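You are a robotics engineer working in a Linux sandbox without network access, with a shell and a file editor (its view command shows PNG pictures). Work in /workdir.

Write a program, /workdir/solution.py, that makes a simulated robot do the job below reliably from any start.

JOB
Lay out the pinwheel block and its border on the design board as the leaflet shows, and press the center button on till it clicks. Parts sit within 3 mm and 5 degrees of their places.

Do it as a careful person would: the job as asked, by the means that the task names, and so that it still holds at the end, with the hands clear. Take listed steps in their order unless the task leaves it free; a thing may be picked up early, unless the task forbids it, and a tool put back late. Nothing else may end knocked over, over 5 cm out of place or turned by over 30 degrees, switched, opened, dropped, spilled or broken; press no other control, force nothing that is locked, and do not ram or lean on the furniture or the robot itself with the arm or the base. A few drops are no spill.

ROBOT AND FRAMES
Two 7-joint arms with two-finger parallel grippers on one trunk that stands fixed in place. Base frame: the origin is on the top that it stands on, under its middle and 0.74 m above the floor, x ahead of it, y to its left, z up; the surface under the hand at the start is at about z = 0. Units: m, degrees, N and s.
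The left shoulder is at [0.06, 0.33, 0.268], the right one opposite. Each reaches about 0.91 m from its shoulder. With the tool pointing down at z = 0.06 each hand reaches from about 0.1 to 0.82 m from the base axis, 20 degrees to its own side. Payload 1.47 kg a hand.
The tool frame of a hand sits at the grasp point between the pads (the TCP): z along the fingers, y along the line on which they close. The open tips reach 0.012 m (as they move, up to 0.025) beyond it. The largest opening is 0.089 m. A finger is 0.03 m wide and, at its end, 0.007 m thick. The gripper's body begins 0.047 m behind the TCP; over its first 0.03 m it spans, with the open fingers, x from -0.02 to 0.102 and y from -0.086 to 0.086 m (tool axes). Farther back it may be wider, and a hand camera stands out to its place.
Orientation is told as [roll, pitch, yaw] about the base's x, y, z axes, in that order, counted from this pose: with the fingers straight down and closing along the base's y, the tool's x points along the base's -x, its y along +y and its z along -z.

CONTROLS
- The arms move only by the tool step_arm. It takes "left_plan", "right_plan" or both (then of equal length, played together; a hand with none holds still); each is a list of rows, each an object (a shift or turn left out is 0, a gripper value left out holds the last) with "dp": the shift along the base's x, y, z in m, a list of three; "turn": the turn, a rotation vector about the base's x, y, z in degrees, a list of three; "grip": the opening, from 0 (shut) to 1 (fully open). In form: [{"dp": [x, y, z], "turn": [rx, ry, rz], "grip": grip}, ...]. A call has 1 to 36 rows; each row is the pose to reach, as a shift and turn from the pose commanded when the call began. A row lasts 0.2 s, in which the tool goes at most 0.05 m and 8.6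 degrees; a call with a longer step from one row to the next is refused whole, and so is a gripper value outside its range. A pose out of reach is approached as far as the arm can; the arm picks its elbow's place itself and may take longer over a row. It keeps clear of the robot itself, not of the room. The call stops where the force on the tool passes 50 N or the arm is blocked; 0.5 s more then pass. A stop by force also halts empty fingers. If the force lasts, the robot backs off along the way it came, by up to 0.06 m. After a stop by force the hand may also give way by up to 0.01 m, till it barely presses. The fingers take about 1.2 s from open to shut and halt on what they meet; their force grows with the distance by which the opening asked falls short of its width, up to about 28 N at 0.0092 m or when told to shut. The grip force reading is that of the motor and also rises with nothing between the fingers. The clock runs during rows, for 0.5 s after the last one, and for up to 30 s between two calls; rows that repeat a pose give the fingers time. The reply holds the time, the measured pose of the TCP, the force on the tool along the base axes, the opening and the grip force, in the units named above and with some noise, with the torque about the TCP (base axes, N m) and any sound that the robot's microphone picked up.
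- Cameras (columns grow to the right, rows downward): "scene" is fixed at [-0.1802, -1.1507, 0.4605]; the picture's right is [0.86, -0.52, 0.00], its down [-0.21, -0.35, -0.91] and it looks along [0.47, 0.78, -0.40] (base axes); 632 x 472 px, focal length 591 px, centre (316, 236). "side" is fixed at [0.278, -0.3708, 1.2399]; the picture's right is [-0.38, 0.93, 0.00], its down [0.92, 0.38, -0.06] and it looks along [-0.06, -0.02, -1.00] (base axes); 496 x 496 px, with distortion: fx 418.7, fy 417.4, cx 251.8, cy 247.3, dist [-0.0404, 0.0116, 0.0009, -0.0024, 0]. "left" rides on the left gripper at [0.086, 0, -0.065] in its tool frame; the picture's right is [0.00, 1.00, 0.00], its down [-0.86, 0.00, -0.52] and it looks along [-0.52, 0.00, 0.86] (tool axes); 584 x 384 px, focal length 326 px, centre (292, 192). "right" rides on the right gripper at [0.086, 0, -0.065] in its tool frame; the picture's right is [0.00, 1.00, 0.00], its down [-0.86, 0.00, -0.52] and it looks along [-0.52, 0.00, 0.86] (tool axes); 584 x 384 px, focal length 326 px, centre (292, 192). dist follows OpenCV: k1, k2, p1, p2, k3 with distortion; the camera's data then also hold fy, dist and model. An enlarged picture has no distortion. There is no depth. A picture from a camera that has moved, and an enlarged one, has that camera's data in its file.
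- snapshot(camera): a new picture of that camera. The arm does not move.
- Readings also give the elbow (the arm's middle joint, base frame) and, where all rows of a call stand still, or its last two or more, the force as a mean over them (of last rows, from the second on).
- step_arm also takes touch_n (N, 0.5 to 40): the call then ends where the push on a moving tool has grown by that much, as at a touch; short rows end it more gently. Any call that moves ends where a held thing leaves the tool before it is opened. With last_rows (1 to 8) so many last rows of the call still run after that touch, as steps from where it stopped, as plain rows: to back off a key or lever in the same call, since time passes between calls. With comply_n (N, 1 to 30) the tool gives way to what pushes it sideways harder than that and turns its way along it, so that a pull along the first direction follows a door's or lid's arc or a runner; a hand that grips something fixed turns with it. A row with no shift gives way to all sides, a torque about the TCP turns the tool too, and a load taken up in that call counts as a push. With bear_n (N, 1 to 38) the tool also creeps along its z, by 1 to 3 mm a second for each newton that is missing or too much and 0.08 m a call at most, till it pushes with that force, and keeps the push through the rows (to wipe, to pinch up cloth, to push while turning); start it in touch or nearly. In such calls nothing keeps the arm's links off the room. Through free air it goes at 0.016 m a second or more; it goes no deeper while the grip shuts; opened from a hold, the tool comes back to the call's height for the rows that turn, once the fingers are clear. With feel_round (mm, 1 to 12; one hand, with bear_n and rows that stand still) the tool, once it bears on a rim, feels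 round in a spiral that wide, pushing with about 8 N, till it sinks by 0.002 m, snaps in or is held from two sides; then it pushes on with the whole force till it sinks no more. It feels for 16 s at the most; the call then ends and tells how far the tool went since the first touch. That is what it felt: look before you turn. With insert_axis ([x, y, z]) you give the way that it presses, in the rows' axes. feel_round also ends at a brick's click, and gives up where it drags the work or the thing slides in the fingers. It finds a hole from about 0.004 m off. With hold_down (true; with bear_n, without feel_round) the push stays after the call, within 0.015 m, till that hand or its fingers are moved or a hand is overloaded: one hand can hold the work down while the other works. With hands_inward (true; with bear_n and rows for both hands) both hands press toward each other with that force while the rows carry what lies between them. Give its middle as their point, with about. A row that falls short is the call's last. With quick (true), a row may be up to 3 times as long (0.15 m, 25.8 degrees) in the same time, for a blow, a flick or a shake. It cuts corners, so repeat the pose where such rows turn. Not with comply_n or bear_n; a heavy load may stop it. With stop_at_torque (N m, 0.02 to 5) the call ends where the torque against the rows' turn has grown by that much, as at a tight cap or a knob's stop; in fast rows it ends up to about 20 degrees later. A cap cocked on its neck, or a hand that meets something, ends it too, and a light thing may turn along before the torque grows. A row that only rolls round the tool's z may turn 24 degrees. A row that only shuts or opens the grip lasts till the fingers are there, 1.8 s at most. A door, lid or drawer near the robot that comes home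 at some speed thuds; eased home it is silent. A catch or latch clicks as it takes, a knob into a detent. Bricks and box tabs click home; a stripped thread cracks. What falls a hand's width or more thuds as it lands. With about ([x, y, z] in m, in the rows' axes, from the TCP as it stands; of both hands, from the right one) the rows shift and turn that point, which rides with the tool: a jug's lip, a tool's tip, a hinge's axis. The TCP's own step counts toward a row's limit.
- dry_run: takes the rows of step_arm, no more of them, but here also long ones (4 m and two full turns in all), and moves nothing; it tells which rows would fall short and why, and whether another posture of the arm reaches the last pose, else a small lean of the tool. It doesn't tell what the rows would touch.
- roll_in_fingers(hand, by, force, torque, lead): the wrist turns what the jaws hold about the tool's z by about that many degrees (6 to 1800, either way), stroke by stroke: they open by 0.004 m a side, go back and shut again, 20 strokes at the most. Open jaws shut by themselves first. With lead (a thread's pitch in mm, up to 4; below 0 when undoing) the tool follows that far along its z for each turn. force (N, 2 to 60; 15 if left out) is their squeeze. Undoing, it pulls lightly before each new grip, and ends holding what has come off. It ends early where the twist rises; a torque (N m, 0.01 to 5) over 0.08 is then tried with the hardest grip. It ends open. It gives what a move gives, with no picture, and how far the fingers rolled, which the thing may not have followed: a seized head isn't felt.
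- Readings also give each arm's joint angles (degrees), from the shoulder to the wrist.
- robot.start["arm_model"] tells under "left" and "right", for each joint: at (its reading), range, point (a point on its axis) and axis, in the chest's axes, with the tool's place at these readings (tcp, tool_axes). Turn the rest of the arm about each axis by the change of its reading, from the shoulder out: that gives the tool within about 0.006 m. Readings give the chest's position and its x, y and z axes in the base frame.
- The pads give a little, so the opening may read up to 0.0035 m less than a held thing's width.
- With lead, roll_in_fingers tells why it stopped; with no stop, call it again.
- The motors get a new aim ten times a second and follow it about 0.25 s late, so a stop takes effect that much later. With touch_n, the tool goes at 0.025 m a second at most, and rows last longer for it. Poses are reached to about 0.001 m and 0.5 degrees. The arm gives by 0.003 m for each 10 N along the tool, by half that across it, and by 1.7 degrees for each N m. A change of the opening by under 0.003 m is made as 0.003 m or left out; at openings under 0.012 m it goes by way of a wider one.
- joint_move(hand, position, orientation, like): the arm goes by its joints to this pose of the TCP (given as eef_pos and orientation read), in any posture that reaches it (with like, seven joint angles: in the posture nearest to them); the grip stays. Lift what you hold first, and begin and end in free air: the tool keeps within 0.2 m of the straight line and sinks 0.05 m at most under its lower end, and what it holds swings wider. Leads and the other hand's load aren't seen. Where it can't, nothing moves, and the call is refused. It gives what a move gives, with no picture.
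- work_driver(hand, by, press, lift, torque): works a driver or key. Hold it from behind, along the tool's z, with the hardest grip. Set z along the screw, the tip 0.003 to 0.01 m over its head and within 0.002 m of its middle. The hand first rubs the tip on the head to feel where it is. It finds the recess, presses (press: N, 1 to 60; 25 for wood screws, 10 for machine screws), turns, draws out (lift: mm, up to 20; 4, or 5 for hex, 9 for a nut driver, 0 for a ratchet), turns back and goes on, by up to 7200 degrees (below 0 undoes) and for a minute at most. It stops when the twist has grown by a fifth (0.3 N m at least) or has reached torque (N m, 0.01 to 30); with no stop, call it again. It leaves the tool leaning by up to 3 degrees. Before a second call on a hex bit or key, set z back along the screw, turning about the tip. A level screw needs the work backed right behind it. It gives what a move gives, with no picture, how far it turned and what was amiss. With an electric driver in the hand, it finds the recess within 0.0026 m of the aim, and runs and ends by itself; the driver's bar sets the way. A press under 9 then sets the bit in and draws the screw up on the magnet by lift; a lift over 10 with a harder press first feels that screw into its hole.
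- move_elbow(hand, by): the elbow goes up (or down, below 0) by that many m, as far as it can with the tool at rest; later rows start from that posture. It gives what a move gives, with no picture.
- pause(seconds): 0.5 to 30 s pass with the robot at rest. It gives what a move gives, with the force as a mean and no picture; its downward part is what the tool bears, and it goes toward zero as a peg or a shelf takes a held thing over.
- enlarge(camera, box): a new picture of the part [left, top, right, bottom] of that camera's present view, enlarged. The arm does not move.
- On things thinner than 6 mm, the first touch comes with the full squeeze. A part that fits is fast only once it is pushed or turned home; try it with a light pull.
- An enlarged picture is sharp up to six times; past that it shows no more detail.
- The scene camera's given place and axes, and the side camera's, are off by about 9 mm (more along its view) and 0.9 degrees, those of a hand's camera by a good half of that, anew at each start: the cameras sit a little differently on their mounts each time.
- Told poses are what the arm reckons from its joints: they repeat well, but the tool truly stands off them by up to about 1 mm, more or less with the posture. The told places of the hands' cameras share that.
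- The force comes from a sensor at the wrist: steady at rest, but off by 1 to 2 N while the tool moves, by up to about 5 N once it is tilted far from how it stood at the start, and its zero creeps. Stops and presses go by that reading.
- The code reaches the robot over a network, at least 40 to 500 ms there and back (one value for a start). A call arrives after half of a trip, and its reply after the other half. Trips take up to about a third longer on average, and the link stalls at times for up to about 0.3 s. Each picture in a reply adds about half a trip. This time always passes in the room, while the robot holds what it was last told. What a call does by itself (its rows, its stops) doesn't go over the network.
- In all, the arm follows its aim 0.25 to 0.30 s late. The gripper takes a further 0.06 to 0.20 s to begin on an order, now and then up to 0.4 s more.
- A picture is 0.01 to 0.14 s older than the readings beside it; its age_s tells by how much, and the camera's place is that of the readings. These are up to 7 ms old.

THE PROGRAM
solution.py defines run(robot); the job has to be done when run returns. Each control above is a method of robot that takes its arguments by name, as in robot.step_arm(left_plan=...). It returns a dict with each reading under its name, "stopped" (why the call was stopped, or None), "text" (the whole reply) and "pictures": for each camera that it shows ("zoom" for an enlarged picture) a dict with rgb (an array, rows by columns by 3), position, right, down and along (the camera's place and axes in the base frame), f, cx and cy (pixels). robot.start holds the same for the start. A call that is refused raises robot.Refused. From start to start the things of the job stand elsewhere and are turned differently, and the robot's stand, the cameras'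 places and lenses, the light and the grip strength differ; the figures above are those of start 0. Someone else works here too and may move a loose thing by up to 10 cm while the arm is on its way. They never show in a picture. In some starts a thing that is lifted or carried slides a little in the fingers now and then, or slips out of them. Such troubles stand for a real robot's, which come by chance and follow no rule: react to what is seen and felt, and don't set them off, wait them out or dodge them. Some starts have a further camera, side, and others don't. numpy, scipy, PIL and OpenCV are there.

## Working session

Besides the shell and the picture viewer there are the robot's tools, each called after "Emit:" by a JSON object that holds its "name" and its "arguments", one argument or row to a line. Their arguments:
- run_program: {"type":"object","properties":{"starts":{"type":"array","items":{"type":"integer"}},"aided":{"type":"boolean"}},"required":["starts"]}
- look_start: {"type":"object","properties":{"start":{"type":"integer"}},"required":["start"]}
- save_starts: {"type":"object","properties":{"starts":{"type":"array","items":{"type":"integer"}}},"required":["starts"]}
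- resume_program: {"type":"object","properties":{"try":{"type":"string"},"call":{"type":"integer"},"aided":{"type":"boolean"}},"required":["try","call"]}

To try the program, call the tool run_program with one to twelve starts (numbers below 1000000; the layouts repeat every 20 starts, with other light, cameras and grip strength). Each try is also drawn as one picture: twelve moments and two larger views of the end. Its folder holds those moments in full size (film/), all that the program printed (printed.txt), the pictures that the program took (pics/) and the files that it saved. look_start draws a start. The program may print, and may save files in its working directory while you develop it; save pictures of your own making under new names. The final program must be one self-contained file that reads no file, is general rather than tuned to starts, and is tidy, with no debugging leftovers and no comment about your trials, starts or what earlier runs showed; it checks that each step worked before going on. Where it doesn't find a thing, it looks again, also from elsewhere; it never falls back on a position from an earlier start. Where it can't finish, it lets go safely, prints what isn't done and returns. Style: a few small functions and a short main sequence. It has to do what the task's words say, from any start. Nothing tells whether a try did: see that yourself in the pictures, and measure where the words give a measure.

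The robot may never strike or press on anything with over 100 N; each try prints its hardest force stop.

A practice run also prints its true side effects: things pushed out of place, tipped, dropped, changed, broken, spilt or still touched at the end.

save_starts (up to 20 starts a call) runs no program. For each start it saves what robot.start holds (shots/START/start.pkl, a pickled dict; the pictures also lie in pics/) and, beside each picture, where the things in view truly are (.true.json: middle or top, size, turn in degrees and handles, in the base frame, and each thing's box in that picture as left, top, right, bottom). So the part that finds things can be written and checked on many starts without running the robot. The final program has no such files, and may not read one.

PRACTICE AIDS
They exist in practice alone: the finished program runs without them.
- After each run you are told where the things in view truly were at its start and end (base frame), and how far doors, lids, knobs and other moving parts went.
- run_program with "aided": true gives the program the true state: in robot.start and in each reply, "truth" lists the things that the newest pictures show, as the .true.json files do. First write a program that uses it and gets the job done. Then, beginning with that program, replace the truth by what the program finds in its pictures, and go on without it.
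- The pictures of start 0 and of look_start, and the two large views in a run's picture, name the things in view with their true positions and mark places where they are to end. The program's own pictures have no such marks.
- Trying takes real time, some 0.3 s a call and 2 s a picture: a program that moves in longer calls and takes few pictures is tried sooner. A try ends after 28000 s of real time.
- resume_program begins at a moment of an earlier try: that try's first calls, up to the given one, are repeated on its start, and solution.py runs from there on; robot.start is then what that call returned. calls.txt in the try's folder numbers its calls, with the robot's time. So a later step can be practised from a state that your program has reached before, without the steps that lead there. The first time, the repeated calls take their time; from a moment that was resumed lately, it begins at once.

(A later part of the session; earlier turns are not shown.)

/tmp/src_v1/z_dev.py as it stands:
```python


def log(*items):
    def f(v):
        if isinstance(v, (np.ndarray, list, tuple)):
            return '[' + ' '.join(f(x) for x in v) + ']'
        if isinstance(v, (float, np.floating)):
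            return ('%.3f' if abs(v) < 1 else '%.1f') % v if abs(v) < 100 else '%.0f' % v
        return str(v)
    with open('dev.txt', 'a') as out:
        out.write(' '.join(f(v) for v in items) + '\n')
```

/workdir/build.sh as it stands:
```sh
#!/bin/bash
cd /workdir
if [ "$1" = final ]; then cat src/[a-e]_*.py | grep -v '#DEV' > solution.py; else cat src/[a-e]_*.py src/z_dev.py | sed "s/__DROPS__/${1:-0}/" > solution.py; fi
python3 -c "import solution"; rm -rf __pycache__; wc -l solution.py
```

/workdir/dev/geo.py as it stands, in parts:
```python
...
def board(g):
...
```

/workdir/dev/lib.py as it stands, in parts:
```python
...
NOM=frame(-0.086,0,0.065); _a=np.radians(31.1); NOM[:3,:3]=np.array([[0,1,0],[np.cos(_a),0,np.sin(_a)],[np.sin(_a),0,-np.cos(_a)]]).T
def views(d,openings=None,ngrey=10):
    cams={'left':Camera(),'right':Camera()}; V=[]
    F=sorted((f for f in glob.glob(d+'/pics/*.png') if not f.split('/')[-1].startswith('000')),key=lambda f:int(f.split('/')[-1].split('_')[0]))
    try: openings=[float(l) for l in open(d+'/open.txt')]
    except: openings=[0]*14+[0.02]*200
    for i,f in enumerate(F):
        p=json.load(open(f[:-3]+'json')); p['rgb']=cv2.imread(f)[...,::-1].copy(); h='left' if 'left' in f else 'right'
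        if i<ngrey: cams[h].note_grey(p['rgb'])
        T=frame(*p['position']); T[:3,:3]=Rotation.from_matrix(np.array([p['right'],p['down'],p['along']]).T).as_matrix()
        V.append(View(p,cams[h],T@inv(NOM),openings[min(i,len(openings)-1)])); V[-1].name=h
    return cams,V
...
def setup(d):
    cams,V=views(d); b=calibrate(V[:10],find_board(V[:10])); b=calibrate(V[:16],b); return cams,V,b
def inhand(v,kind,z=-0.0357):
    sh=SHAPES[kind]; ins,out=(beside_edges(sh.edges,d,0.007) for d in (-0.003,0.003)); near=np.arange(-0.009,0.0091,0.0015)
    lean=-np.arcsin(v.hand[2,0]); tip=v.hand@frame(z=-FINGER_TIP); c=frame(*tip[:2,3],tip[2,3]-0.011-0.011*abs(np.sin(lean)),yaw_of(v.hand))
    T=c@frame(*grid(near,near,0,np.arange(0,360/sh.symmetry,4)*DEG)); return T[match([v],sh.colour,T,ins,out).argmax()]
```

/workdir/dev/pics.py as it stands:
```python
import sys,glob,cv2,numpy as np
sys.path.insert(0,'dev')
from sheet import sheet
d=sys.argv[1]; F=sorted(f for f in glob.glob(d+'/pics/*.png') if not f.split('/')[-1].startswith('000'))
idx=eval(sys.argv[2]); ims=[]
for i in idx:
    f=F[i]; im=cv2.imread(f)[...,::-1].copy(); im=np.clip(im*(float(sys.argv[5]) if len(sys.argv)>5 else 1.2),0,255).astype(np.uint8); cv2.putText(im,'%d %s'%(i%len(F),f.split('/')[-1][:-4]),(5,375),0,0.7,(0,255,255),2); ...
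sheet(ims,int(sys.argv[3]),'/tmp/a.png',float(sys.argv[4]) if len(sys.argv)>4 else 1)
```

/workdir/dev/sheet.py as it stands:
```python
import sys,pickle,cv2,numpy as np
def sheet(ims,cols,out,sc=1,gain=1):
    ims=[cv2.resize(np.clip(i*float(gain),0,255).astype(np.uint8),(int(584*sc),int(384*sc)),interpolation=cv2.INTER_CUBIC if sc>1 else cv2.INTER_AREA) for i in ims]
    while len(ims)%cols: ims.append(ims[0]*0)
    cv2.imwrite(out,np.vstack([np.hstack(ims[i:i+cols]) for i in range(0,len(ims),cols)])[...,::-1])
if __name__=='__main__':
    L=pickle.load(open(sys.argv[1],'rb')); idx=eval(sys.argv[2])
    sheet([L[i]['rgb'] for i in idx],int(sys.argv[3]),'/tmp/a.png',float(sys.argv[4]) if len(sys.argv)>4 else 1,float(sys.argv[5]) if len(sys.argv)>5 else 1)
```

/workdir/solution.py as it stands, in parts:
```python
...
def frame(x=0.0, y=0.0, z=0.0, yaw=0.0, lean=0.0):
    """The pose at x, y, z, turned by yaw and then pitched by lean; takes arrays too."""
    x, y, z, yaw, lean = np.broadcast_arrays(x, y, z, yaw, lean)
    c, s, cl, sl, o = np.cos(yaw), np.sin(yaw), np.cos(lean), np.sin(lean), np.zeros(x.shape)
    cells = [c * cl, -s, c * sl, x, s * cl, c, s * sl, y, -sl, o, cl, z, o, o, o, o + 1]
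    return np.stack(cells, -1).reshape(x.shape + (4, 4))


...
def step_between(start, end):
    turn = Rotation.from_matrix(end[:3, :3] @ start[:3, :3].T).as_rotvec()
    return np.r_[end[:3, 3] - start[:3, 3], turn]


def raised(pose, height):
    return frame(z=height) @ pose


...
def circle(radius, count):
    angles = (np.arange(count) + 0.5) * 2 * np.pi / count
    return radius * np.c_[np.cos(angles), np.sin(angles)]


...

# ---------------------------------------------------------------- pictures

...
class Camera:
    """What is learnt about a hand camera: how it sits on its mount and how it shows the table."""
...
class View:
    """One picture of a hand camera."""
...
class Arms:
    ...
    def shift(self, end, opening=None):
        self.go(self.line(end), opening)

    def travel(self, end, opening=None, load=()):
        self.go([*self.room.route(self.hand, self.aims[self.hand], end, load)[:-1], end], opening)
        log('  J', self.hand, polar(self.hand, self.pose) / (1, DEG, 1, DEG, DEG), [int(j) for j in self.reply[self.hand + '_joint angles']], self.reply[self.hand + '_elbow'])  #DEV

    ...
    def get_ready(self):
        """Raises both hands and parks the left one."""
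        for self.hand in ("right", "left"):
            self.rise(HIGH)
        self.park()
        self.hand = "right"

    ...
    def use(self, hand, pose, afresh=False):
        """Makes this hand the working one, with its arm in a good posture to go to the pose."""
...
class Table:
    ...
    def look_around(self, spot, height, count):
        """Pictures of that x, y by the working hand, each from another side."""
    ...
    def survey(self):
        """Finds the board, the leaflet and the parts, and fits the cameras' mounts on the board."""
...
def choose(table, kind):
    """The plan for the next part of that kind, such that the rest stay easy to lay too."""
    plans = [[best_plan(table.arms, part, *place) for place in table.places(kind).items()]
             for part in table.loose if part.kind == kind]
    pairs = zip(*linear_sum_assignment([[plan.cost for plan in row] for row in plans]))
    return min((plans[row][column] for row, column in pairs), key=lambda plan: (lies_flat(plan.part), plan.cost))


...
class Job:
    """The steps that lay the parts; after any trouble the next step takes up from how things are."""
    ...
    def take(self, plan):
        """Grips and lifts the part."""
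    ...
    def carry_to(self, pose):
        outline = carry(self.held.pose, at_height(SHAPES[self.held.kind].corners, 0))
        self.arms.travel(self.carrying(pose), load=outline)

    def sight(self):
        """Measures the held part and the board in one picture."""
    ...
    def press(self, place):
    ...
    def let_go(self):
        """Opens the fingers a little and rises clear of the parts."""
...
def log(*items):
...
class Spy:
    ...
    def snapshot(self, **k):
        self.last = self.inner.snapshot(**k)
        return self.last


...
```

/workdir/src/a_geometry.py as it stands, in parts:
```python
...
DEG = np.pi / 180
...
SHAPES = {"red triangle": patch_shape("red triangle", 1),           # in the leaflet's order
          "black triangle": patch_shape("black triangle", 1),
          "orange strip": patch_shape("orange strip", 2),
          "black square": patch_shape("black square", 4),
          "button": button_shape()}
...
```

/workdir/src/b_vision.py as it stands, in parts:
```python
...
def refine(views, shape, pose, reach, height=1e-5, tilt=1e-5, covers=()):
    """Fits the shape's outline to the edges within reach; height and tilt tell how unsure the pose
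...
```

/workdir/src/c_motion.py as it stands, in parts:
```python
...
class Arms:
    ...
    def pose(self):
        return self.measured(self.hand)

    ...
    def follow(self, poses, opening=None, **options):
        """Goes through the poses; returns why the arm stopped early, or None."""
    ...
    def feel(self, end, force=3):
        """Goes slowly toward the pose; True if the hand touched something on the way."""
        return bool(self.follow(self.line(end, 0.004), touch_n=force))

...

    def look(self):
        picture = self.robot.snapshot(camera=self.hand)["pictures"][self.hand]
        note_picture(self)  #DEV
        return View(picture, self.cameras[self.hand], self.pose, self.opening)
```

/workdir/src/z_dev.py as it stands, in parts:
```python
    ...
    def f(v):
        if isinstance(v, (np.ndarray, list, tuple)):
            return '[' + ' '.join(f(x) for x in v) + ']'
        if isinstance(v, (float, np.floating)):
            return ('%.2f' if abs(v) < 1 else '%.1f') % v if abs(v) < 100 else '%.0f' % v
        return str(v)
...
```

```bash
cd /workdir && grep -v -E '  J |swing|in place' runs/013_start1/dev.txt | cut -c1-170 | awk 'NR>24' | grep -v 'not in sight' | head -120
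```

```text
 28   board [-0.06 0.14] -0.01 0.97
 28 red triangle 0 left 16.5 [0.17 0.28 -0.00] [0.13 -22.2 195 -26.0] 165
 29  look [-2.9 -0.95] 1.00
 30  held [-0.37 -0.62] -0.09 0.89 [-6.7 0.78 -40.4] 14.4 [-14.5 9.1 -24.4 15.0 [70.0 74.0 23.0]]
 30  aside [0.30 0.25] -0.10
 30 red triangle 0 left 0.77 [0.30 0.25 0.00] [0.25 -18.6 139 -0.00] [0.42 -43.6 314 -0.00] 185
 31  look [0.33 -0.01] 1.0
 32  held [-0.20 0.39] 0.00 0.97 [0.44 0.26 -35.8] 14.9 [-11.9 -9.8 -23.8 90.1 [70.0 74.0 23.0]]
 33  sight [1.5 0.03] -0.04 0.94 [-12.0 -10.8 -24.5 90.1 [70.0 74.0 23.0]]
 33   board [0.43 0.76] -0.03 0.93
 33  seat [-0.01 -0.28 -0.20] [-0.20 -0.10 -0.04] [-0.20 0.20 0.60]
 34   board [0.04 -0.30] -0.01 0.97
 34 black triangle 3 left 0.70 [0.32 -0.19 -0.00] [0.58 -63.1 283 0.00] [0.46 -48.1 259 -0.00] 207
 35  look [3.6 -2.0] 0.96
 36  held [0.28 -0.97] 0.14 0.95 [0.27 0.52 -35.6] 14.9 [14.3 5.0 -23.6 60.8 [74.0 70.0 23.0]]
 37  sight [0.16 0.48] 0.03 0.86 [14.9 6.0 -23.5 60.8 [74.0 70.0 23.0]]
 37   board [-0.02 0.06] -0.02 0.84
 37  seat [-0.08 -0.38 2.6] [-0.22 -0.01 -0.06] [0.20 0.30 -0.10]
 38  sight [-0.73 0.13] 0.15 0.80 [14.7 6.0 -24.4 60.8 [74.0 70.0 23.0]]
 38   board [0.13 -0.10] -0.02 0.84
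 38  seat [0.30 0.30 0.11] [0.21 0.24 0.12] [0.00 0.20 0.70]
 39   board [0.05 0.06] 0.03 0.88
 39 black triangle 2 right 1.3 [0.42 -0.24 -0.00] [0.37 14.4 99.9 -0.00] [0.37 51.4 159 0.00] 229
 40  look [-2.7 2.3] 1.0
 41  held [-0.79 -0.43] -0.11 1.0 [-0.17 1.2 -36.0] 14.9 [3.5 -15.8 -24.1 331 [74.0 70.0 23.0]]
 42  sight [0.13 -1.7] 5.9 1.0 [5.1 -13.5 -24.1 336 [74.0 70.0 23.0]]
 42   board [-2.1 0.29] -0.03 0.92
 42  seat [-0.11 0.16 -0.48] [0.26 -0.00 0.47] [-0.30 -0.20 0.50]
 43   board [-0.35 -0.19] 0.07 0.97
 43 black triangle 0 right 0.55 [0.46 -0.20 -0.00] [0.43 18.2 235 -0.00] [0.48 54.6 306 -0.00] 257
 44  look [0.24 0.02] 1.00
 45  held [-1.4 0.38] 0.20 0.97 [0.01 -1.1 -35.5] 14.9 [12.1 -9.6 -23.5 0.40 [74.0 70.0 23.0]]
 46  sight [-0.85 1.4] 0.03 0.86 [13.4 -9.6 -23.5 0.60 [74.0 70.0 23.0]]
 46   board [-0.96 0.56] 0.04 0.98
 46  seat [0.65 0.57 -0.10] [0.20 0.10 0.05] [-0.10 -0.10 0.10]
 47   board [-0.04 0.02] -0.01 1.0
 47 black triangle 1 right 11.6 [0.16 -0.23 -0.00] [0.15 48.5 197 -21.0] [0.42 62.3 283 -21.0] 276
 48  look [2.2 -2.5] 0.97
 49  held [-1.2 0.04] -0.37 0.85 [-5.2 -0.85 -39.6] 14.4 [3.8 15.6 -30.2 105 [74.0 70.0 23.0]]
 50  sight [-1.1 0.94] 0.17 0.70 [5.5 15.2 -30.2 105 [74.0 70.0 23.0]]
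 50   board [0.84 -0.60] -0.03 0.98
 50  seat [0.33 0.18 -0.48] [-0.07 -0.29 -0.08] [0.20 -0.20 0.70]
 51   board [-0.06 -0.03] -0.02 0.98
 51 TROUBLE the black triangle does not sit in its place
 54   board [-0.49 -0.02] 0.02 0.89
 54   fallen [261 37.0 12.0] [0.99] 0.97 0.85 [265 36.2 12.0] 1.4
 54   fallen [357 -17.0 27.0] [0.84] 0.40 0.50 [347 -19.3 28.4] 39.1
 54   fallen [363 7.0 33.0] [0.75] 0.25 0.50 [365 8.9 38.0] 29.8
 54   fallen [339 67.0 24.0] [0.72] 0.48 0.66 [338 61.6 11.8] 1.1
 54   fallen [297 19.0 39.0] [0.69] 0.38 0.30 [306 24.2 45.4] 27.9
 54   fallen [333 7.0 36.0] [0.66] 0.37 0.33 [334 14.0 40.4] 32.8
 54   fallen [291 -44.0 24.0] [0.66] 0.55 0.83 [290 -35.7 12.4] 1.2
 54   fallen [315 67.0 27.0] [0.60] 0.25 0.41 [315 62.8 26.7] 30.2
 54   fallen [267 13.0 39.0] [0.59] 0.26 0.38 [270 11.9 41.1] 15.6
 54 black triangle 1 right 8.1 [0.26 0.04 0.01] [0.42 60.8 45.0 0.78] 309
 54  aside [0.45 -0.23] 3.2
 54 black triangle 1 right 0.27 [0.45 -0.23 0.00] [0.40 14.3 166 -0.00] [0.42 61.1 59.5 0.00] 331
 55  look [-1.7 0.52] 1.0
 56  held [-0.04 -0.24] -0.12 1.0 [0.10 -0.00 -35.5] 14.9 [3.4 -14.5 -23.5 330 [74.0 70.0 23.0]]
 57  sight [-0.42 1.4] 0.17 1.0 [4.4 -15.4 -24.1 330 [74.0 70.0 23.0]]
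 57   board [-0.27 -0.26] -0.04 1.00
 57  seat [-0.19 0.20 0.10] [0.03 0.14 -0.08] [-0.20 0.10 0.50]
 58   board [-0.03 0.40] -0.03 1.00
 58 orange strip 3 right 0.37 [0.34 -0.32 0.00] [0.28 3.0 170 -0.00] [0.35 43.4 137 0.00] 348
 59  look [1.0 -0.33] 0.98
 60  held [0.17 -0.09] 0.02 1.0 [-0.11 0.18 -35.4] 14.9 [-2.5 -0.10 -23.4 90.8 [50.0 151 23.0]]
 61  sight [-0.14 -0.73] -0.32 1.0 [-2.6 0.33 -23.6 90.4 [50.0 151 23.0]]
 61   board [1.0 0.60] 0.14 0.90
 61  seat [0.65 0.21 0.01] [-0.00 0.10 0.04] [0.50 0.10 0.20]
 62   board [0.02 -0.24] -0.06 0.95
 62 orange strip 2 right 0.54 [0.37 -0.41 -0.00] [0.32 -15.0 254 0.00] [0.37 65.9 99.7 0.00] 366
 63  look [1.3 0.64] 1.0
 64  held [-1.7 0.42] -0.02 1.0 [0.49 -1.4 -35.3] 14.4 [-0.56 0.89 -23.3 196 [50.0 151 23.0]]
 65  sight [0.17 1.2] -0.05 1.0 [-1.8 -0.56 -24.1 195 [50.0 151 23.0]]
 65   board [-0.17 -0.86] -0.10 0.93
 65  seat [0.39 0.05 0.31] [-0.10 0.03 -0.21] [-0.10 0.20 0.00]
 66   board [-0.31 -0.17] -0.00 1.00
 66 orange strip 0 left 1.1 [0.32 0.36 0.00] [0.27 7.4 262 0.00] [0.48 -41.8 237 -0.00] 386
 67  look [-0.51 -0.91] 1.00
 68  held [1.00 0.38] -0.01 1.0 [0.13 0.72 -35.4] 14.4 [-1.1 -0.25 -23.4 345 [50.0 151 23.0]]
 69  sight [-0.97 -0.04] 0.14 0.87 [-0.58 -0.45 -24.3 345 [50.0 151 23.0]]
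 69   board [2.8 0.67] 0.13 0.83
 69  seat [0.23 0.23 3.3] [0.17 0.15 0.26] [-0.10 0.20 -0.30]
 70  sight [0.21 0.40] -0.22 0.93 [-0.81 -0.28 -23.9 345 [50.0 151 23.0]]
 70   board [0.14 0.15] -0.01 0.80
 70  seat [0.10 -0.14 0.12] [-0.10 -0.03 -0.15] [0.00 0.20 1.1]
 71   board [-0.16 0.11] -0.01 0.91
 71 orange strip 1 left 0.59 [0.23 0.50 0.00] [0.24 44.8 98.4 0.00] [0.33 -40.2 221 0.00] 417
 72  look [-3.1 -0.60] 0.99
 73  held [-0.12 -0.17] 0.27 1.0 [0.26 0.27 -35.3] 14.9 [0.78 0.42 -24.3 271 [50.0 151 23.0]]
 74  sight [-0.10 0.25] -0.02 1.0 [0.06 -0.10 -23.3 270 [50.0 151 23.0]]
 74   board [-0.53 -1.2] 0.29 0.89
 74  seat [-0.04 0.40 2.8] [0.10 0.00 0.02] [0.20 0.10 -0.10]
 75  sight [0.12 0.18] -0.13 0.89 [0.20 -0.40 -23.9 270 [50.0 151 23.0]]
 75   board [-0.69 0.52] -0.29 0.93
 75  seat [0.10 -0.30 0.02] [0.10 0.10 0.08] [-0.20 0.40 0.90]
 76   board [0.08 0.02] 0.00 0.97
 76 black square 0 left 0.40 [0.50 0.37 -0.00] [0.44 4.6 174 -0.00] [0.42 -31.2 227 -0.00] 442
 77  look [-0.45 0.64] 0.96
 78  held [0.37 -0.63] -0.02 1.0 [-0.12 0.63 -35.4] 14.4 [0.40 -0.16 -23.4 74.8 [50.0 50.0 23.0]]
 79  sight [-3.0 1.4] 0.05 0.70 [-0.77 0.77 -28.5 75.0 [50.0 50.0 23.0]]
 79 TROUBLE the black square slid in the fingers
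 79  aside [0.42 0.22] 4.7
 79 black square 0 left 0.12 [0.42 0.22 0.00] [0.38 -17.1 212 -0.00] [0.42 -31.2 212 0.00] 464
 80  look [-0.09 -0.36] 0.88
 81  held [0.05 -0.74] -0.21 1.0 [0.70 0.69 -35.5] 14.9 [0.47 -0.07 -23.5 89.9 [50.0 50.0 23.0]]
 82  sight [0.02 -0.39] 0.12 1.0 [-0.04 -0.27 -24.2 90.0 [50.0 50.0 23.0]]
 82   board [-0.94 2.0] -0.69 0.64
 82  seat [-0.36 -0.18 2.7] [0.10 -0.20 -0.05] [-0.40 0.80 0.70]
 83  sight [-0.47 0.22] 0.37 0.88 [0.42 0.47 -24.2 89.8 [50.0 50.0 23.0]]
 83   board [0.16 -0.33] 0.26 0.67
 83  seat [0.40 -0.03 -0.08] [-0.20 0.10 0.06] [0.30 0.50 0.70]
 84   board [0.78 -0.86] 0.36 0.89
 84 TROUBLE the black square does not sit in its place
 87   board [0.54 0.23] -0.01 0.60
 87   fallen [417 115 12.0] [1.00] 1.00 0.64 [416 115 10.5] 2.1
 87   fallen [393 7.2 33.0] [0.71] 0.23 0.42 [398 0.34 32.5] 29.7
 87   fallen [345 85.2 27.0] [0.70] 0.20 0.41 [347 85.5 25.9] 25.0
 87   fallen [369 4.2 24.0] [0.67] 0.27 0.49 [366 3.7 19.5] 25.8
 87   fallen [297 43.2 30.0] [0.62] 0.32 0.67 [286 37.6 24.2] 31.6
```

```bash
cd /workdir && grep -E 'in place' runs/013_start1/dev.txt | awk '$1>15' | cut -c1-120 | head -30; grep -v -E '  J |swing|in place|fallen| look | held ' runs/013_start1/dev.txt | awk '$1>87' | cut -c1-140 | head -34
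```

```text
 19   in place red triangle [-0.01 -0.44 0.00] [0.00 0.00 -0.05] 1.0 1.00
 23   in place red triangle [0.76 -0.83 0.00] [0.00 0.00 0.27] 1.0 1.0
 28   in place red triangle [0.01 0.22 -0.00] [0.00 -0.00 0.38] 0.98 1.0
 34   in place red triangle [0.75 0.79 0.00] [-0.00 0.00 0.05] 1.0 1.0
 39   in place black triangle [-0.20 1.7 0.00] [-0.00 0.00 0.01] 0.59 0.96
 43   in place black triangle [0.74 -0.01 0.00] [-0.00 0.00 0.02] 0.59 0.99
 47   in place black triangle [0.11 0.79 0.00] [-0.00 -0.00 0.34] 0.72 1.0
 51   in place black triangle [-0.20 3.0 0.00] [-0.00 -0.00 0.17] 0.70 0.69
 58   in place black triangle [-0.03 -0.08 0.00] [0.00 0.00 -0.14] 0.59 1.0
 62   in place orange strip [0.19 -0.35 0.00] [0.00 0.00 -0.02] 0.99 1.0
 66   in place orange strip [-0.83 -0.24 0.00] [0.00 -0.00 -0.17] 0.79 1.0
 71   in place orange strip [0.08 0.37 0.00] [-0.00 0.00 -0.23] 0.80 1.0
 76   in place orange strip [-0.14 0.12 0.00] [0.00 0.00 -0.42] 0.82 0.98
 84   in place black square [0.49 0.80 0.00] [-0.00 0.00 -0.20] 0.50 0.97
 98   in place black square [0.48 1.4 0.00] [-0.00 0.00 0.09] 0.50 0.93
105   in place black square [0.57 0.76 0.00] [0.00 -0.00 0.19] 0.73 1.0
110   in place black square [0.50 -0.54 0.00] [0.00 0.00 -0.12] 0.50 0.98
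 89 TROUBLE the part slipped out of the fingers
 92 black square 1 left 0.27 [0.42 0.39 -0.00] [0.37 10.1 276 -0.00] [0.27 -54.6 295 -0.00] 533
 95  sight [0.29 -0.43] -0.09 1.0 [-1.1 -1.1 -24.1 120 [50.0 50.0 23.0]]
 95   board [0.03 -3.0] 0.01 0.76
 95  seat [0.21 -0.49 4.6] [-0.17 0.10 -0.17] [0.00 0.00 0.10]
 96  sight [0.02 0.72] -0.01 1.0 [-0.92 -0.54 -24.5 120 [50.0 50.0 23.0]]
 96   board [0.03 -0.08] -0.02 0.78
 96  seat [-0.44 -0.21 2.6] [0.08 -0.27 0.33] [-0.30 0.20 0.00]
 97  sight [-0.57 -0.33] 0.03 1.0 [-1.8 -0.63 -23.9 120 [50.0 50.0 23.0]]
 97   board [0.09 0.13] 0.02 0.77
 97  seat [-0.01 0.75 0.01] [0.10 0.17 -0.15] [-0.30 0.50 1.5]
 98   board [0.09 0.49] 0.06 1.0
 98 TROUBLE the black square does not sit in its place
101   board [0.26 0.90] 0.04 0.57
101 black square 1 left 8.1 [0.21 0.11 0.01] [0.27 -55.1 68.6 -2.2] 570
101  aside [0.27 0.22] 2.6
101 black square 1 left 0.13 [0.27 0.22 0.00] [0.24 -27.8 57.8 -0.00] [0.27 -54.8 70.4 -0.00] 591
104  sight [0.92 -0.28] -0.12 1.0 [-0.65 0.24 -24.7 345 [50.0 50.0 23.0]]
104   board [0.72 0.35] -0.09 0.84
104  seat [0.29 -0.15 0.01] [0.19 0.05 0.08] [-0.10 0.10 0.90]
105   board [-0.09 -0.28] 0.00 0.98
105 black square 2 right 1.2 [0.54 -0.40 -0.00] [0.49 -8.6 149 -0.00] [0.29 56.7 78.8 0.00] 608
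108  sight [-0.10 -0.38] 0.06 1.0 [143 -145 -57.9 225 [50.0 50.0 23.0]]
108   board [-2.7 1.2] 0.20 0.79
108  seat [-0.90 -1.0 3.9] [-0.21 -0.22 -0.30] [1.4 0.80 0.50]
109  sight [0.10 0.15] 0.25 1.0 [140 -146 -48.3 225 [50.0 50.0 23.0]]
109   board [0.00 -0.03] -0.04 0.72
109  seat [-0.51 -0.29 0.41] [0.14 0.14 -0.11] [0.00 0.40 0.80]
110   board [-0.42 1.4] 0.05 0.75
110 TROUBLE the black square does not sit in its place
113   board [1.8 -2.1] -0.83 0.50
113 TROUBLE the board is no longer where it was
123 TROUBLE the board is not in sight
133 TROUBLE the board is not in sight
```

```bash
cd /workdir && grep -v -E '  J |swing|in place|fallen| look |not in sight' runs/013_start3/dev.txt | sed -E 's/\[[0-9. ]+23.0\]\]//' | cut -c1-110 | head -118 | grep -v -E '^ *[0-9]+   board.* 0\.9[0-9]$'
```

```text
 15 survey [338 -74.9] 2.7 [0.52 0.02] 17 [0.89 0.93 0.94] 0
 15 red triangle 3 right 0.69 [0.40 0.13 -0.00] [0.57 53.2 83.0 0.00] [0.37 33.9 88.8 -0.00] 88.0
 17  held [-0.25 0.38] -0.24 1.00 [0.61 0.05 -35.6] 14.9 [1.9 -15.6 -23.7 150 
 18  sight [0.45 0.54] 0.17 1.0 [1.4 -16.3 -24.1 150 
 18   board [-0.78 0.81] 0.04 0.86
 18  seat [0.42 0.33 -0.10] [0.25 0.16 0.30] [-0.20 -0.70 0.80]
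 19   board [0.05 -0.28] -0.04 0.89
 19 red triangle 1 left 1.2 [0.44 0.19 -0.00] [0.40 -20.2 285 -0.00] [0.43 -54.9 313 -0.00] 113
 21  held [0.38 -0.09] -0.21 0.91 [0.30 -0.39 -35.4] 14.5 [12.1 -9.8 -23.4 195 
 22  sight [-0.48 0.21] -0.02 0.91 [11.9 -9.9 -24.4 195 
 22  seat [0.15 0.40 -0.20] [0.00 0.00 0.16] [-0.20 0.30 0.60]
 23 red triangle 0 left 0.38 [0.29 0.19 -0.00] [0.27 -32.2 254 0.00] [0.50 -49.0 217 -0.00] 139
 25  held [0.22 -0.83] -0.09 0.90 [-0.15 0.59 -35.7] 14.5 [11.8 -9.6 -23.8 195 
 26  sight [-0.52 -0.37] 0.08 0.88 [11.8 -9.4 -24.0 195 
 26  seat [0.12 -0.19 3.0] [-0.12 -0.08 0.27] [-0.40 0.30 0.00]
 27  sight [0.43 0.50] -0.12 0.89 [12.4 -9.6 -24.4 195 
 27  seat [-0.07 -0.15 2.7] [0.22 0.05 -0.36] [-0.30 0.20 -0.20]
 28  sight [-0.44 -0.36] 0.13 0.90 [12.1 -9.9 -24.6 195 
 28  seat [-0.06 -0.07 2.7] [-0.10 0.02 -0.28] [0.10 0.10 -0.10]
 28 TROUBLE the red triangle does not go into its pocket
 28  aside [0.39 0.15] -0.20
 28 red triangle 2 left 0.78 [0.39 0.15 0.00] [0.37 -28.2 223 -0.00] [0.49 -62.1 49.8 0.00] 173
 30  held [0.05 -0.27] 0.07 0.90 [-0.28 0.64 -35.5] 14.5 [12.2 -8.9 -23.5 194 
 31  sight [-0.09 -1.7] 0.01 0.86 [11.9 -8.8 -24.0 195 
 31  seat [0.62 0.16 0.19] [0.02 0.10 0.09] [-0.10 0.10 0.20]
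 32 red triangle 0 left 2.4 [0.17 0.16 -0.00] [0.20 -57.3 164 -8.0] [0.50 -49.3 142 -8.0] 194
 34  held [-0.47 0.13] -0.06 0.91 [-1.7 0.14 -37.2] 14.9 [12.7 9.9 -27.1 270 
 35  sight [-0.30 -0.56] -0.09 0.85 [11.9 9.8 -28.1 270 
 35  seat [0.51 -0.10 0.29] [-0.10 0.09 0.10] [0.00 0.40 0.70]
 36 black triangle 2 right 1.2 [0.39 -0.33 0.00] [0.33 0.61 50.8 -0.00] [0.33 38.3 114 0.00] 214
 38  held [-0.75 1.4] 0.05 0.91 [0.41 1.7 -35.6] 14.9 [15.8 -2.5 -23.6 29.8 
 39  sight [1.5 -2.2] 0.05 0.94 [15.6 -3.2 -23.8 30.5 
 39 TROUBLE the black triangle slid in the fingers
 39  aside [0.27 0.15] -0.20
 39 black triangle 2 right 0.36 [0.27 0.15 0.00] [0.53 66.5 53.5 -0.00] [0.33 38.3 114 0.00] 247
 41  held [-0.95 -0.20] 0.09 0.92 [0.07 0.64 -35.6] 14.9 [13.8 -2.4 -23.6 30.1 
 42  sight [0.21 -1.1] 0.01 0.97 [14.4 -3.0 -23.4 30.4 
 42   board [-1.3 1.3] -0.05 0.84
 42  seat [0.35 0.17 2.8] [0.18 0.13 0.08] [-0.20 -0.30 0.20]
 43  sight [0.21 0.20] -0.19 0.90 [14.4 -2.9 -24.0 30.4 
 43   board [-0.11 0.24] -0.02 0.84
 43  seat [-0.00 0.23 0.00] [-0.27 -0.08 -0.09] [0.20 -0.60 -0.20]
 44 black triangle 0 right 0.45 [0.47 -0.28 -0.00] [0.41 6.6 104 -0.00] [0.43 45.7 152 -0.00] 268
 46  held [-0.81 0.09] -0.03 1.0 [0.05 0.66 -35.3] 14.5 [-10.5 12.7 -23.3 165 
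 47  sight [-1.1 -1.9] 0.04 0.88 [-11.0 13.0 -26.6 165 
 47 TROUBLE the black triangle slid in the fingers
 47  aside [0.39 -0.30] 2.5
 47 black triangle 0 right 0.25 [0.39 -0.30 0.00] [0.33 5.7 189 -0.00] [0.43 45.7 137 -0.00] 291
 49  held [-0.65 1.1] -0.10 0.97 [0.58 -1.1 -35.6] 14.9 [-13.5 10.2 -23.6 180 
 50  sight [0.30 0.42] -0.05 1.0 [-13.2 10.1 -24.6 180 
 50   board [0.02 0.07] 0.04 0.87
 50  seat [-0.53 -0.33 0.10] [0.20 -0.09 -0.07] [-0.20 -1.3 1.3]
 51 black triangle 3 right 1.3 [0.28 -0.27 -0.00] [0.23 16.4 133 0.00] [0.40 35.2 117 0.00] 308
 53  held [0.09 0.76] 0.19 0.94 [0.62 -0.39 -35.5] 14.9 [1.6 15.2 -23.5 120 
 54  sight [0.35 -0.25] -0.11 1.0 [1.4 15.7 -23.1 120 
 54  seat [0.22 0.60 3.4] [-0.00 0.00 -0.02] [-0.20 -0.70 -0.30]
 55  sight [-0.34 0.06] 0.09 0.86 [1.4 16.4 -23.7 120 
 55   board [-0.17 -0.06] -0.01 0.84
 55  seat [0.07 -0.53 2.4] [0.00 -0.00 0.08] [-0.20 -0.70 -0.50]
 56  sight [0.23 0.15] 0.04 0.85 [1.2 16.0 -23.4 120 
 56   board [0.06 -0.10] 0.03 0.86
 56  seat [-0.08 -0.19 3.0] [0.00 -0.00 0.09] [-0.20 -1.3 -0.10]
 56 TROUBLE the black triangle does not go into its pocket
 56  aside [0.36 -0.30] -0.30
 56 black triangle 3 right 0.42 [0.36 -0.30 0.00] [0.30 6.3 249 -0.00] [0.40 35.2 192 -0.00] 342
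 58  held [-1.4 -0.03] 0.04 0.94 [0.85 -1.6 -35.7] 14.5 [16.8 0.72 -23.7 44.5 
 59  sight [0.62 0.21] 0.25 0.94 [16.4 0.77 -24.1 45.0 
 59   board [-0.01 -0.11] 0.00 0.87
 59  seat [0.30 0.05 3.2] [-0.07 0.07 0.26] [-0.10 -0.80 0.10]
 60  sight [0.08 -0.25] -0.14 0.88 [16.7 0.83 -24.0 44.5 
 60   board [-0.17 -0.02] -0.03 0.84
 60  seat [-0.36 0.10 4.5] [-0.07 0.07 -0.35] [0.00 -0.70 -0.30]
 61  sight [-0.27 0.08] 0.23 0.91 [16.2 1.3 -24.0 44.9 
 61   board [0.04 0.04] -0.01 0.84
 61  seat [0.04 0.33 2.9] [0.09 -0.35 0.38] [0.10 -0.80 -0.20]
 61 TROUBLE the black triangle does not go into its pocket
 61  aside [0.36 -0.30] -0.20
 61 black triangle 3 right 0.56 [0.36 -0.30 0.00] [0.30 6.3 309 -0.00] [0.40 35.2 252 -0.00] 376
 63  held [0.09 0.47] 0.42 0.92 [-0.43 0.41 -35.3] 14.5 [9.3 -12.8 -23.3 346 
 64  sight [0.54 -0.98] -0.13 0.94 [9.6 -13.7 -23.3 346 
 64  seat [0.59 -0.26 -0.11] [0.07 0.13 -0.11] [-0.20 -0.80 0.40]
 65 black triangle 1 right 9.9 [0.08 -0.19 -0.00] [0.15 81.3 319 21.0] [0.36 49.6 253 21.0] 394
 67  held [-1.1 1.2] 0.17 1.0 [4.5 1.2 -39.8] 14.9 [-5.1 15.5 -30.6 150 
 68  sight [-2.2 -1.4] -0.01 0.87 [-4.3 14.8 -30.5 150 
 68 TROUBLE the black triangle slid in the fingers
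 68  aside [0.33 -0.30] 0.10
 68 black triangle 1 right 0.25 [0.33 -0.30 0.00] [0.27 7.0 248 -0.00] [0.36 51.0 252 -0.00] 420
 70  held [-1.1 -0.06] 0.09 1.0 [-0.12 -1.3 -35.6] 14.9 [-5.5 14.8 -23.6 149 
 71  sight [-0.44 0.53] -0.16 0.97 [-5.5 15.2 -24.3 149 
 71   board [0.03 0.34] 0.01 0.80
 71  seat [-0.07 -0.38 0.09] [-0.22 -0.02 0.10] [0.00 -0.80 0.40]
 72   board [-0.02 -0.20] -0.03 0.86
 72 orange strip 1 left 1.2 [0.54 0.38 0.00] [0.49 6.5 179 0.00] [0.41 -48.0 306 -0.00] 437
 74  held [0.24 -0.58] -0.00 1.0 [-0.24 0.74 -36.0] 14.5 [-1.2 -0.39 -24.0 14.7 
 75  sight [0.33 -0.58] 0.13 0.97 [-0.58 -0.21 -24.7 14.5 
 75   board [1.2 -1.7] 0.17 0.77
 75  seat [0.11 0.29 3.5] [0.02 0.10 0.11] [0.30 0.00 -0.40]
 76  sight [0.58 0.27] -0.22 0.79 [-0.42 0.04 -24.6 15.0 
 76   board [-0.17 -0.27] 0.07 0.72
 76  seat [0.14 0.05 2.3] [0.02 0.10 -0.18] [-0.10 -0.10 -0.10]
 77  sight [-0.31 -0.16] -0.10 0.89 [-0.44 -0.38 -24.7 15.0 
 77   board [0.03 0.13] 0.02 0.71
 77  seat [0.05 0.36 -0.11] [0.23 -0.35 0.19] [0.00 -0.10 -0.50]
```

```bash
cd /workdir && sed -i 's/\[a-d\]_/[a-e]_/' dev/lib.py && python3 - <<'EOF'
s=open('/workdir/dev/lib.py').read()
s=s.replace("def views(d,openings=None,ngrey=10):","def views(d,openings=None,ngrey=10,upto=140):").replace("for i,f in enumerate(F):","for i,f in enumerate(F[:upto]):")
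s=s.replace("key=lambda f:int(f.split('/')[-1].split('_')[0]))","key=lambda f:int(f.split('/')[-1].split('_')[0]))")
open('/workdir/dev/lib.py','w').write(s)
s=open('/workdir/dev/pics.py').read()
s=s.replace("F=sorted(f for f in glob.glob(d+'/pics/*.png') if not f.split('/')[-1].startswith('000'))","F=sorted((f for f in glob.glob(d+'/pics/*.png') if not f.split('/')[-1].startswith('000')),key=lambda f:int(f.split('/')[-1].split('_')[0]))")
open('/workdir/dev/pics.py','w').write(s)
EOF
ls runs/013_start3/pics | wc -l; cat runs/013_start3/pics/0*_left.json | head -c 600; echo; cat > /tmp/t.py <<'EOF'
exec(open('/workdir/dev/lib.py').read())
cams,V,b=setup('runs/013_start3')
for kind,idx in (('red triangle',[25,26,27,28]),('black triangle',[53,54,55,56,58,59,60,61]),('orange strip',[74,75,76,77])):
  for i in idx:
    v=V[i]; p0=inhand(v,kind); p,f=refine([v],SHAPES[kind],p0,0.004); q,g=refine([v],SHAPES[kind],p,0.002,0.003,0.05)
    h=inv(v.hand)@p; k=inv(v.hand)@q
    print(i,kind,h[:3,3]*1e3,round(f,2),'free',k[:3,3]*1e3,k[:2,2]/DEG,round(g,2))
EOF
python3 /tmp/t.py; python3 dev/pics.py runs/013_start3 "[26,54,59,75]" 2 1
```

```text
882
{"position": [0.3033, -0.0399, 0.3442], "right": [0.0009, 1.0, -0.0015], "down": [0.856, 0.0001, 0.5169], "along": [0.5169, -0.0018, -0.856], "f": 326.4, "cx": 292.0, "cy": 192.0, "age_s": 0.055}{"position": [0.4465, 0.5491, 0.4448], "right": [-0.0002, -1.0, -0.0044], "down": [-0.8553, -0.0021, 0.5182], "along": [-0.5182, 0.0038, -0.8553], "f": 326.4, "cx": 292.0, "cy": 192.0, "age_s": 0.023}{"position": [0.3806, 0.3334, 0.4448], "right": [-1.0, -0.0017, -0.0006], "down": [-0.0018, 0.8566, 0.5159], "along": [-0.0004, 0.5159, -0.8566], "f": 326.4, "cx": 292.0, "cy": 192.0, "age_s": 0.034}{"posi
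25 red triangle [ -0.46  -0.13 -35.55] 0.9 free [ -0.12  -0.02 -35.59] [-0.64 -0.51] 0.92
26 red triangle [ -0.42  -0.14 -35.53] 0.88 free [ -0.32  -0.06 -35.76] [ 0.31 -0.32] 0.88
27 red triangle [ -8.39   1.04 -35.51] 0.57 free [ -8.41   1.05 -35.51] [ 0.36 -0.23] 0.57
28 red triangle [ -0.35  -0.19 -35.52] 0.9 free [ -0.17  -0.12 -35.77] [ 0.05 -0.03] 0.9
53 black triangle [ -0.56  -0.4  -35.57] 0.86 free [ -0.17  -0.15 -36.49] [-0.14  0.15] 1.0
54 black triangle [ -0.49  -0.35 -35.59] 0.86 free [ -0.18  -0.13 -36.42] [-0.12  0.18] 1.0
55 black triangle [ -0.54  -0.18 -35.59] 0.91 free [ -1.45  -0.71 -34.54] [ 1.35 -0.13] 0.97
56 black triangle [ -0.35  -0.42 -35.58] 0.83 free [ -1.26  -0.69 -34.86] [1.39 0.13] 0.97
58 black triangle [  1.42  -0.03 -35.51] 0.86 free [  2.34  -0.03 -37.05] [-0.15  0.06] 0.92
59 black triangle [  1.27  -0.02 -35.52] 0.94 free [  0.99   0.18 -35.03] [ 0.11 -0.78] 0.93
60 black triangle [  1.33  -0.06 -35.53] 0.89 free [ -0.38  -0.16 -32.37] [-0.59  0.24] 0.89
61 black triangle [  1.47  -0.09 -35.55] 0.89 free [ -0.3   -0.24 -32.47] [-0.48  0.59] 0.91
74 orange strip [ -0.42  -0.47 -35.51] 0.84 free [ -0.18  -0.33 -35.95] [ 0.05 -0.05] 1.0
75 orange strip [ -0.28  -0.65 -35.52] 0.99 free [ -0.35  -0.8  -35.49] [ 0.18 -0.19] 0.99
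76 orange strip [ -0.35  -0.41 -35.52] 0.99 free [ -0.18  -0.71 -35.65] [-0.01 -0.6 ] 1.0
77 orange strip [ -0.35  -0.29 -35.52] 1.0 free [ -0.22  -0.66 -35.57] [ 0.06 -0.59] 1.0
```

View /tmp/a.png

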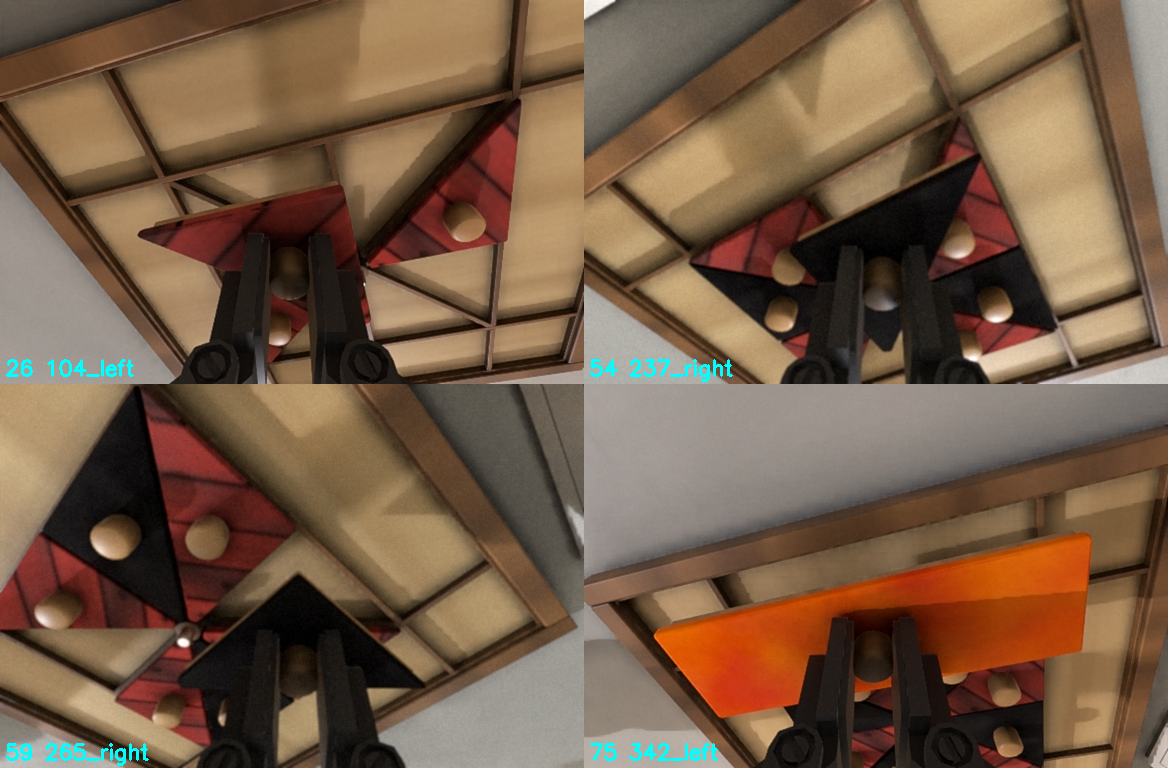

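```bash
cd /workdir && ./build.sh >/dev/null && cat >> solution.py <<'EOF'

def run(robot):
    job = Job(robot); arms=job.arms
    arms.get_ready()
    arms.use('right', frame(0.35,-0.2,0.1,np.pi), afresh=True)
    P=frame(0.35,-0.2,0.12,np.pi)
    arms.travel(P,0)
    def cam():
        p=robot.snapshot(camera='right')['pictures']['right']
        v=View(p,Camera(),np.eye(4),0); return v.told
    arms.reply=robot.pause(seconds=3); N=inv(arms.pose)@cam(); print('N',N.round(4))
    def rep(tag,T):
        a=arms.pose; c=cam()@inv(N)
        print(tag,(step_between(T,a)[:3]*1e3).round(2),(step_between(T,c)[:3]*1e3).round(2), round(arms.reply['time_s'],1))
    for k in range(3):
        T=P@frame(0.02*k,0.01*k,-0.01*k+0.01)
        arms.shift(T); rep('shift',T)
        for i in range(2):
            arms.reply=robot.pause(seconds=0.5); rep(' pause',T)
        for i in range(2):
            arms.reply=robot.step_arm(right_plan=[{'dp':[0,0,0]}]*2); rep(' zero',T)
        for i in range(3):
            T=raised(T,-0.002); arms.reply=robot.step_arm(right_plan=[{'dp':[0,0,-0.002]}]*2); rep(' down',T)
EOF
echo
```

```text
(no output)
```

Emit:
{"name": "run_program", "arguments": {
  "starts": [3],
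  "aided": true
}}

```text
start 3: the program crashed; ended at 28 s after 24 calls; force stops 0; side effects: none; picture: runs/014_start3/film.png
truly, at the start (base frame, m): design board middle [0.339, -0.075, 0.014], turned -87.0 degrees; red triangle patch middle [0.155, 0.171, 0.012], turned 17.0 degrees; red triangle patch middle [0.272, 0.187, 0.012], turned 57.0 degrees; red triangle patch middle [0.412, 0.144, 0.012], turned -74.0 degrees; red triangle patch middle [0.428, 0.178, 0.012], turned 100.0 degrees; black triangle patch middle [0.272, -0.279, 0.012], turned -90.0 degrees; black triangle patch middle [0.062, -0.178, 0.012], turned -169.0 degrees; black triangle patch middle [0.46, -0.295, 0.012], turned -85.0 degrees; black triangle patch middle [0.406, -0.314, 0.012], turned 81.0 degrees; orange border strip middle [0.201, 0.354, 0.012], turned -76.0 degrees; orange border strip middle [0.543, 0.386, 0.012], turned -160.0 degrees; orange border strip middle [0.275, -0.406, 0.012], turned -90.0 degrees; orange border strip middle [0.159, -0.496, 0.012], turned 79.0 degrees; black corner square middle [0.376, 0.273, 0.012], turned -4.0 degrees; black corner square middle [0.369, 0.419, 0.012], turned 155.0 degrees; black corner square middle [0.382, -0.507, 0.012], turned 110.0 degrees
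truly, at the end (base frame, m): design board middle [0.339, -0.075, 0.014], turned -87.0 degrees; red triangle patch middle [0.155, 0.171, 0.012], turned 17.0 degrees; red triangle patch middle [0.272, 0.187, 0.012], turned 57.0 degrees; red triangle patch middle [0.412, 0.144, 0.012], turned -74.0 degrees; red triangle patch middle [0.428, 0.178, 0.012], turned 100.0 degrees; black triangle patch middle [0.272, -0.279, 0.012], turned -90.0 degrees; black triangle patch middle [0.062, -0.178, 0.012], turned -169.0 degrees; black triangle patch middle [0.46, -0.295, 0.012], turned -85.0 degrees; black triangle patch middle [0.406, -0.314, 0.012], turned 81.0 degrees; orange border strip middle [0.201, 0.354, 0.012], turned -76.0 degrees; orange border strip middle [0.543, 0.386, 0.012], turned -160.0 degrees; orange border strip middle [0.275, -0.406, 0.012], turned -90.0 degrees; orange border strip middle [0.159, -0.496, 0.012], turned 79.0 degrees; black corner square middle [0.376, 0.273, 0.012], turned -4.0 degrees; black corner square middle [0.369, 0.419, 0.012], turned 155.0 degrees; black corner square middle [0.382, -0.507, 0.012], turned 110.0 degrees
N [[ 1.000e-04  8.558e-01  5.173e-01 -8.520e-02]
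 [ 1.000e+00 -4.000e-04  5.000e-04 -1.100e-03]
 [ 6.000e-04  5.173e-01 -8.558e-01  6.490e-02]
 [ 0.000e+00  0.000e+00  0.000e+00  1.000e+00]]
shift [-0.1 -0.5  0. ] [-0.19 -0.67  0.19] 16.9
 pause [-0.1 -0.5 -0.1] [-0.2  -0.68  0.1 ] 18.2
 pause [-0.1 -0.5 -0.1] [-0.2  -0.68  0.1 ] 19.6
 zero [-0.1 -0.5 -0.1] [-0.2  -0.68  0.1 ] 21.1
 zero [-0.1 -0.5 -0.1] [-0.2  -0.68  0.1 ] 22.4
 down [-0.1 -0.5 -0.2] [-0.11 -0.78 -0.19] 23.7
 down [ 0.6 -0.3 -0.4] [ 0.19 -0.38 -0.39] 25.0
 down [ 0.  -0.4  0.4] [ 0.19 -0.49  0.81] 26.3
Traceback (most recent call last):
  File "solution.py", line 1157, in run
    arms.shift(T); rep('shift',T)
    ~~~~~~~~~~^^^
  File "solution.py", line 609, in shift
    self.go(self.line(end), opening)
    ~~~~~~~^^^^^^^^^^^^^^^^^^^^^^^^^
  File "solution.py", line 606, in go
    raise self.trouble(stopped or "the arm fell short of its aim", poses[-1])
<run_path>.Trouble: the arm fell short of its aim
```

```bash
cd /workdir && python3 - <<'EOF'
def sub(path, a, b, n=1):
    s=open(path).read(); assert a in s, (path,a); open(path,'w').write(s.replace(a,b,n))
C='/workdir/src/c_motion.py'
sub(C,'''    def look(self):
''','''    def settle(self):
        self.reply = self.robot.pause(seconds=0.5)

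    def look(self):
        self.settle()
''')
EOF
./build.sh >/dev/null && cat >> solution.py <<'EOF'

def run(robot):
    job = Job(robot); arms=job.arms; table=job.table
    arms.get_ready(); table.survey()
    def extra(): return {k: v for k, v in arms.reply.items() if not k.startswith(('left', 'right', 'chest', 'pic', 'text', 'time', 'truth'))}
    for kind in ('red triangle','black triangle','orange strip','black square'):
        plan=choose(table,kind); job.take(plan); job.carry_to(plan.goal); place=inv(table.board)@plan.goal
        for k in range(7):
            try: job.sight()
            except Trouble as t: log('T',t)
            target = table.board @ place @ inv(job.held.pose)
            off=frame(*(circle(0.0018,6)[k] if k<6 else (0,0)))
            arms.shift(raised(off@target,0.008))
            arms.feel(raised(off@target,-0.003)); arms.settle()
            log('X',kind,k,step_between(target, arms.pose)[:3] * 1e3)
            if arms.pose[2,3]>target[2,3]+0.001:
                t=arms.reply['time_s']
                arms.follow([arms.aims[arms.hand]],bear_n=6,feel_round=2.5); e=extra(); arms.settle()
                log('X  round',step_between(target, arms.pose)[:3] * 1e3,step_between(target, arms.pose)[3:]/DEG,arms.reply[arms.hand + '_force'],arms.reply['time_s']-t,e)
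            if k<6: arms.shift(raised(arms.pose,0.025))
        job.let_go(); job.doubt=None; table.laid.add((kind,plan.number))
    kind='button'
    plan=choose(table,kind); job.take(plan); job.carry_to(plan.goal); place=inv(table.board)@plan.goal
    job.press(place); job.let_go(); table.look_around(table.board[:2,3],0.08,2)
EOF
echo
```

```text
(no output)
```

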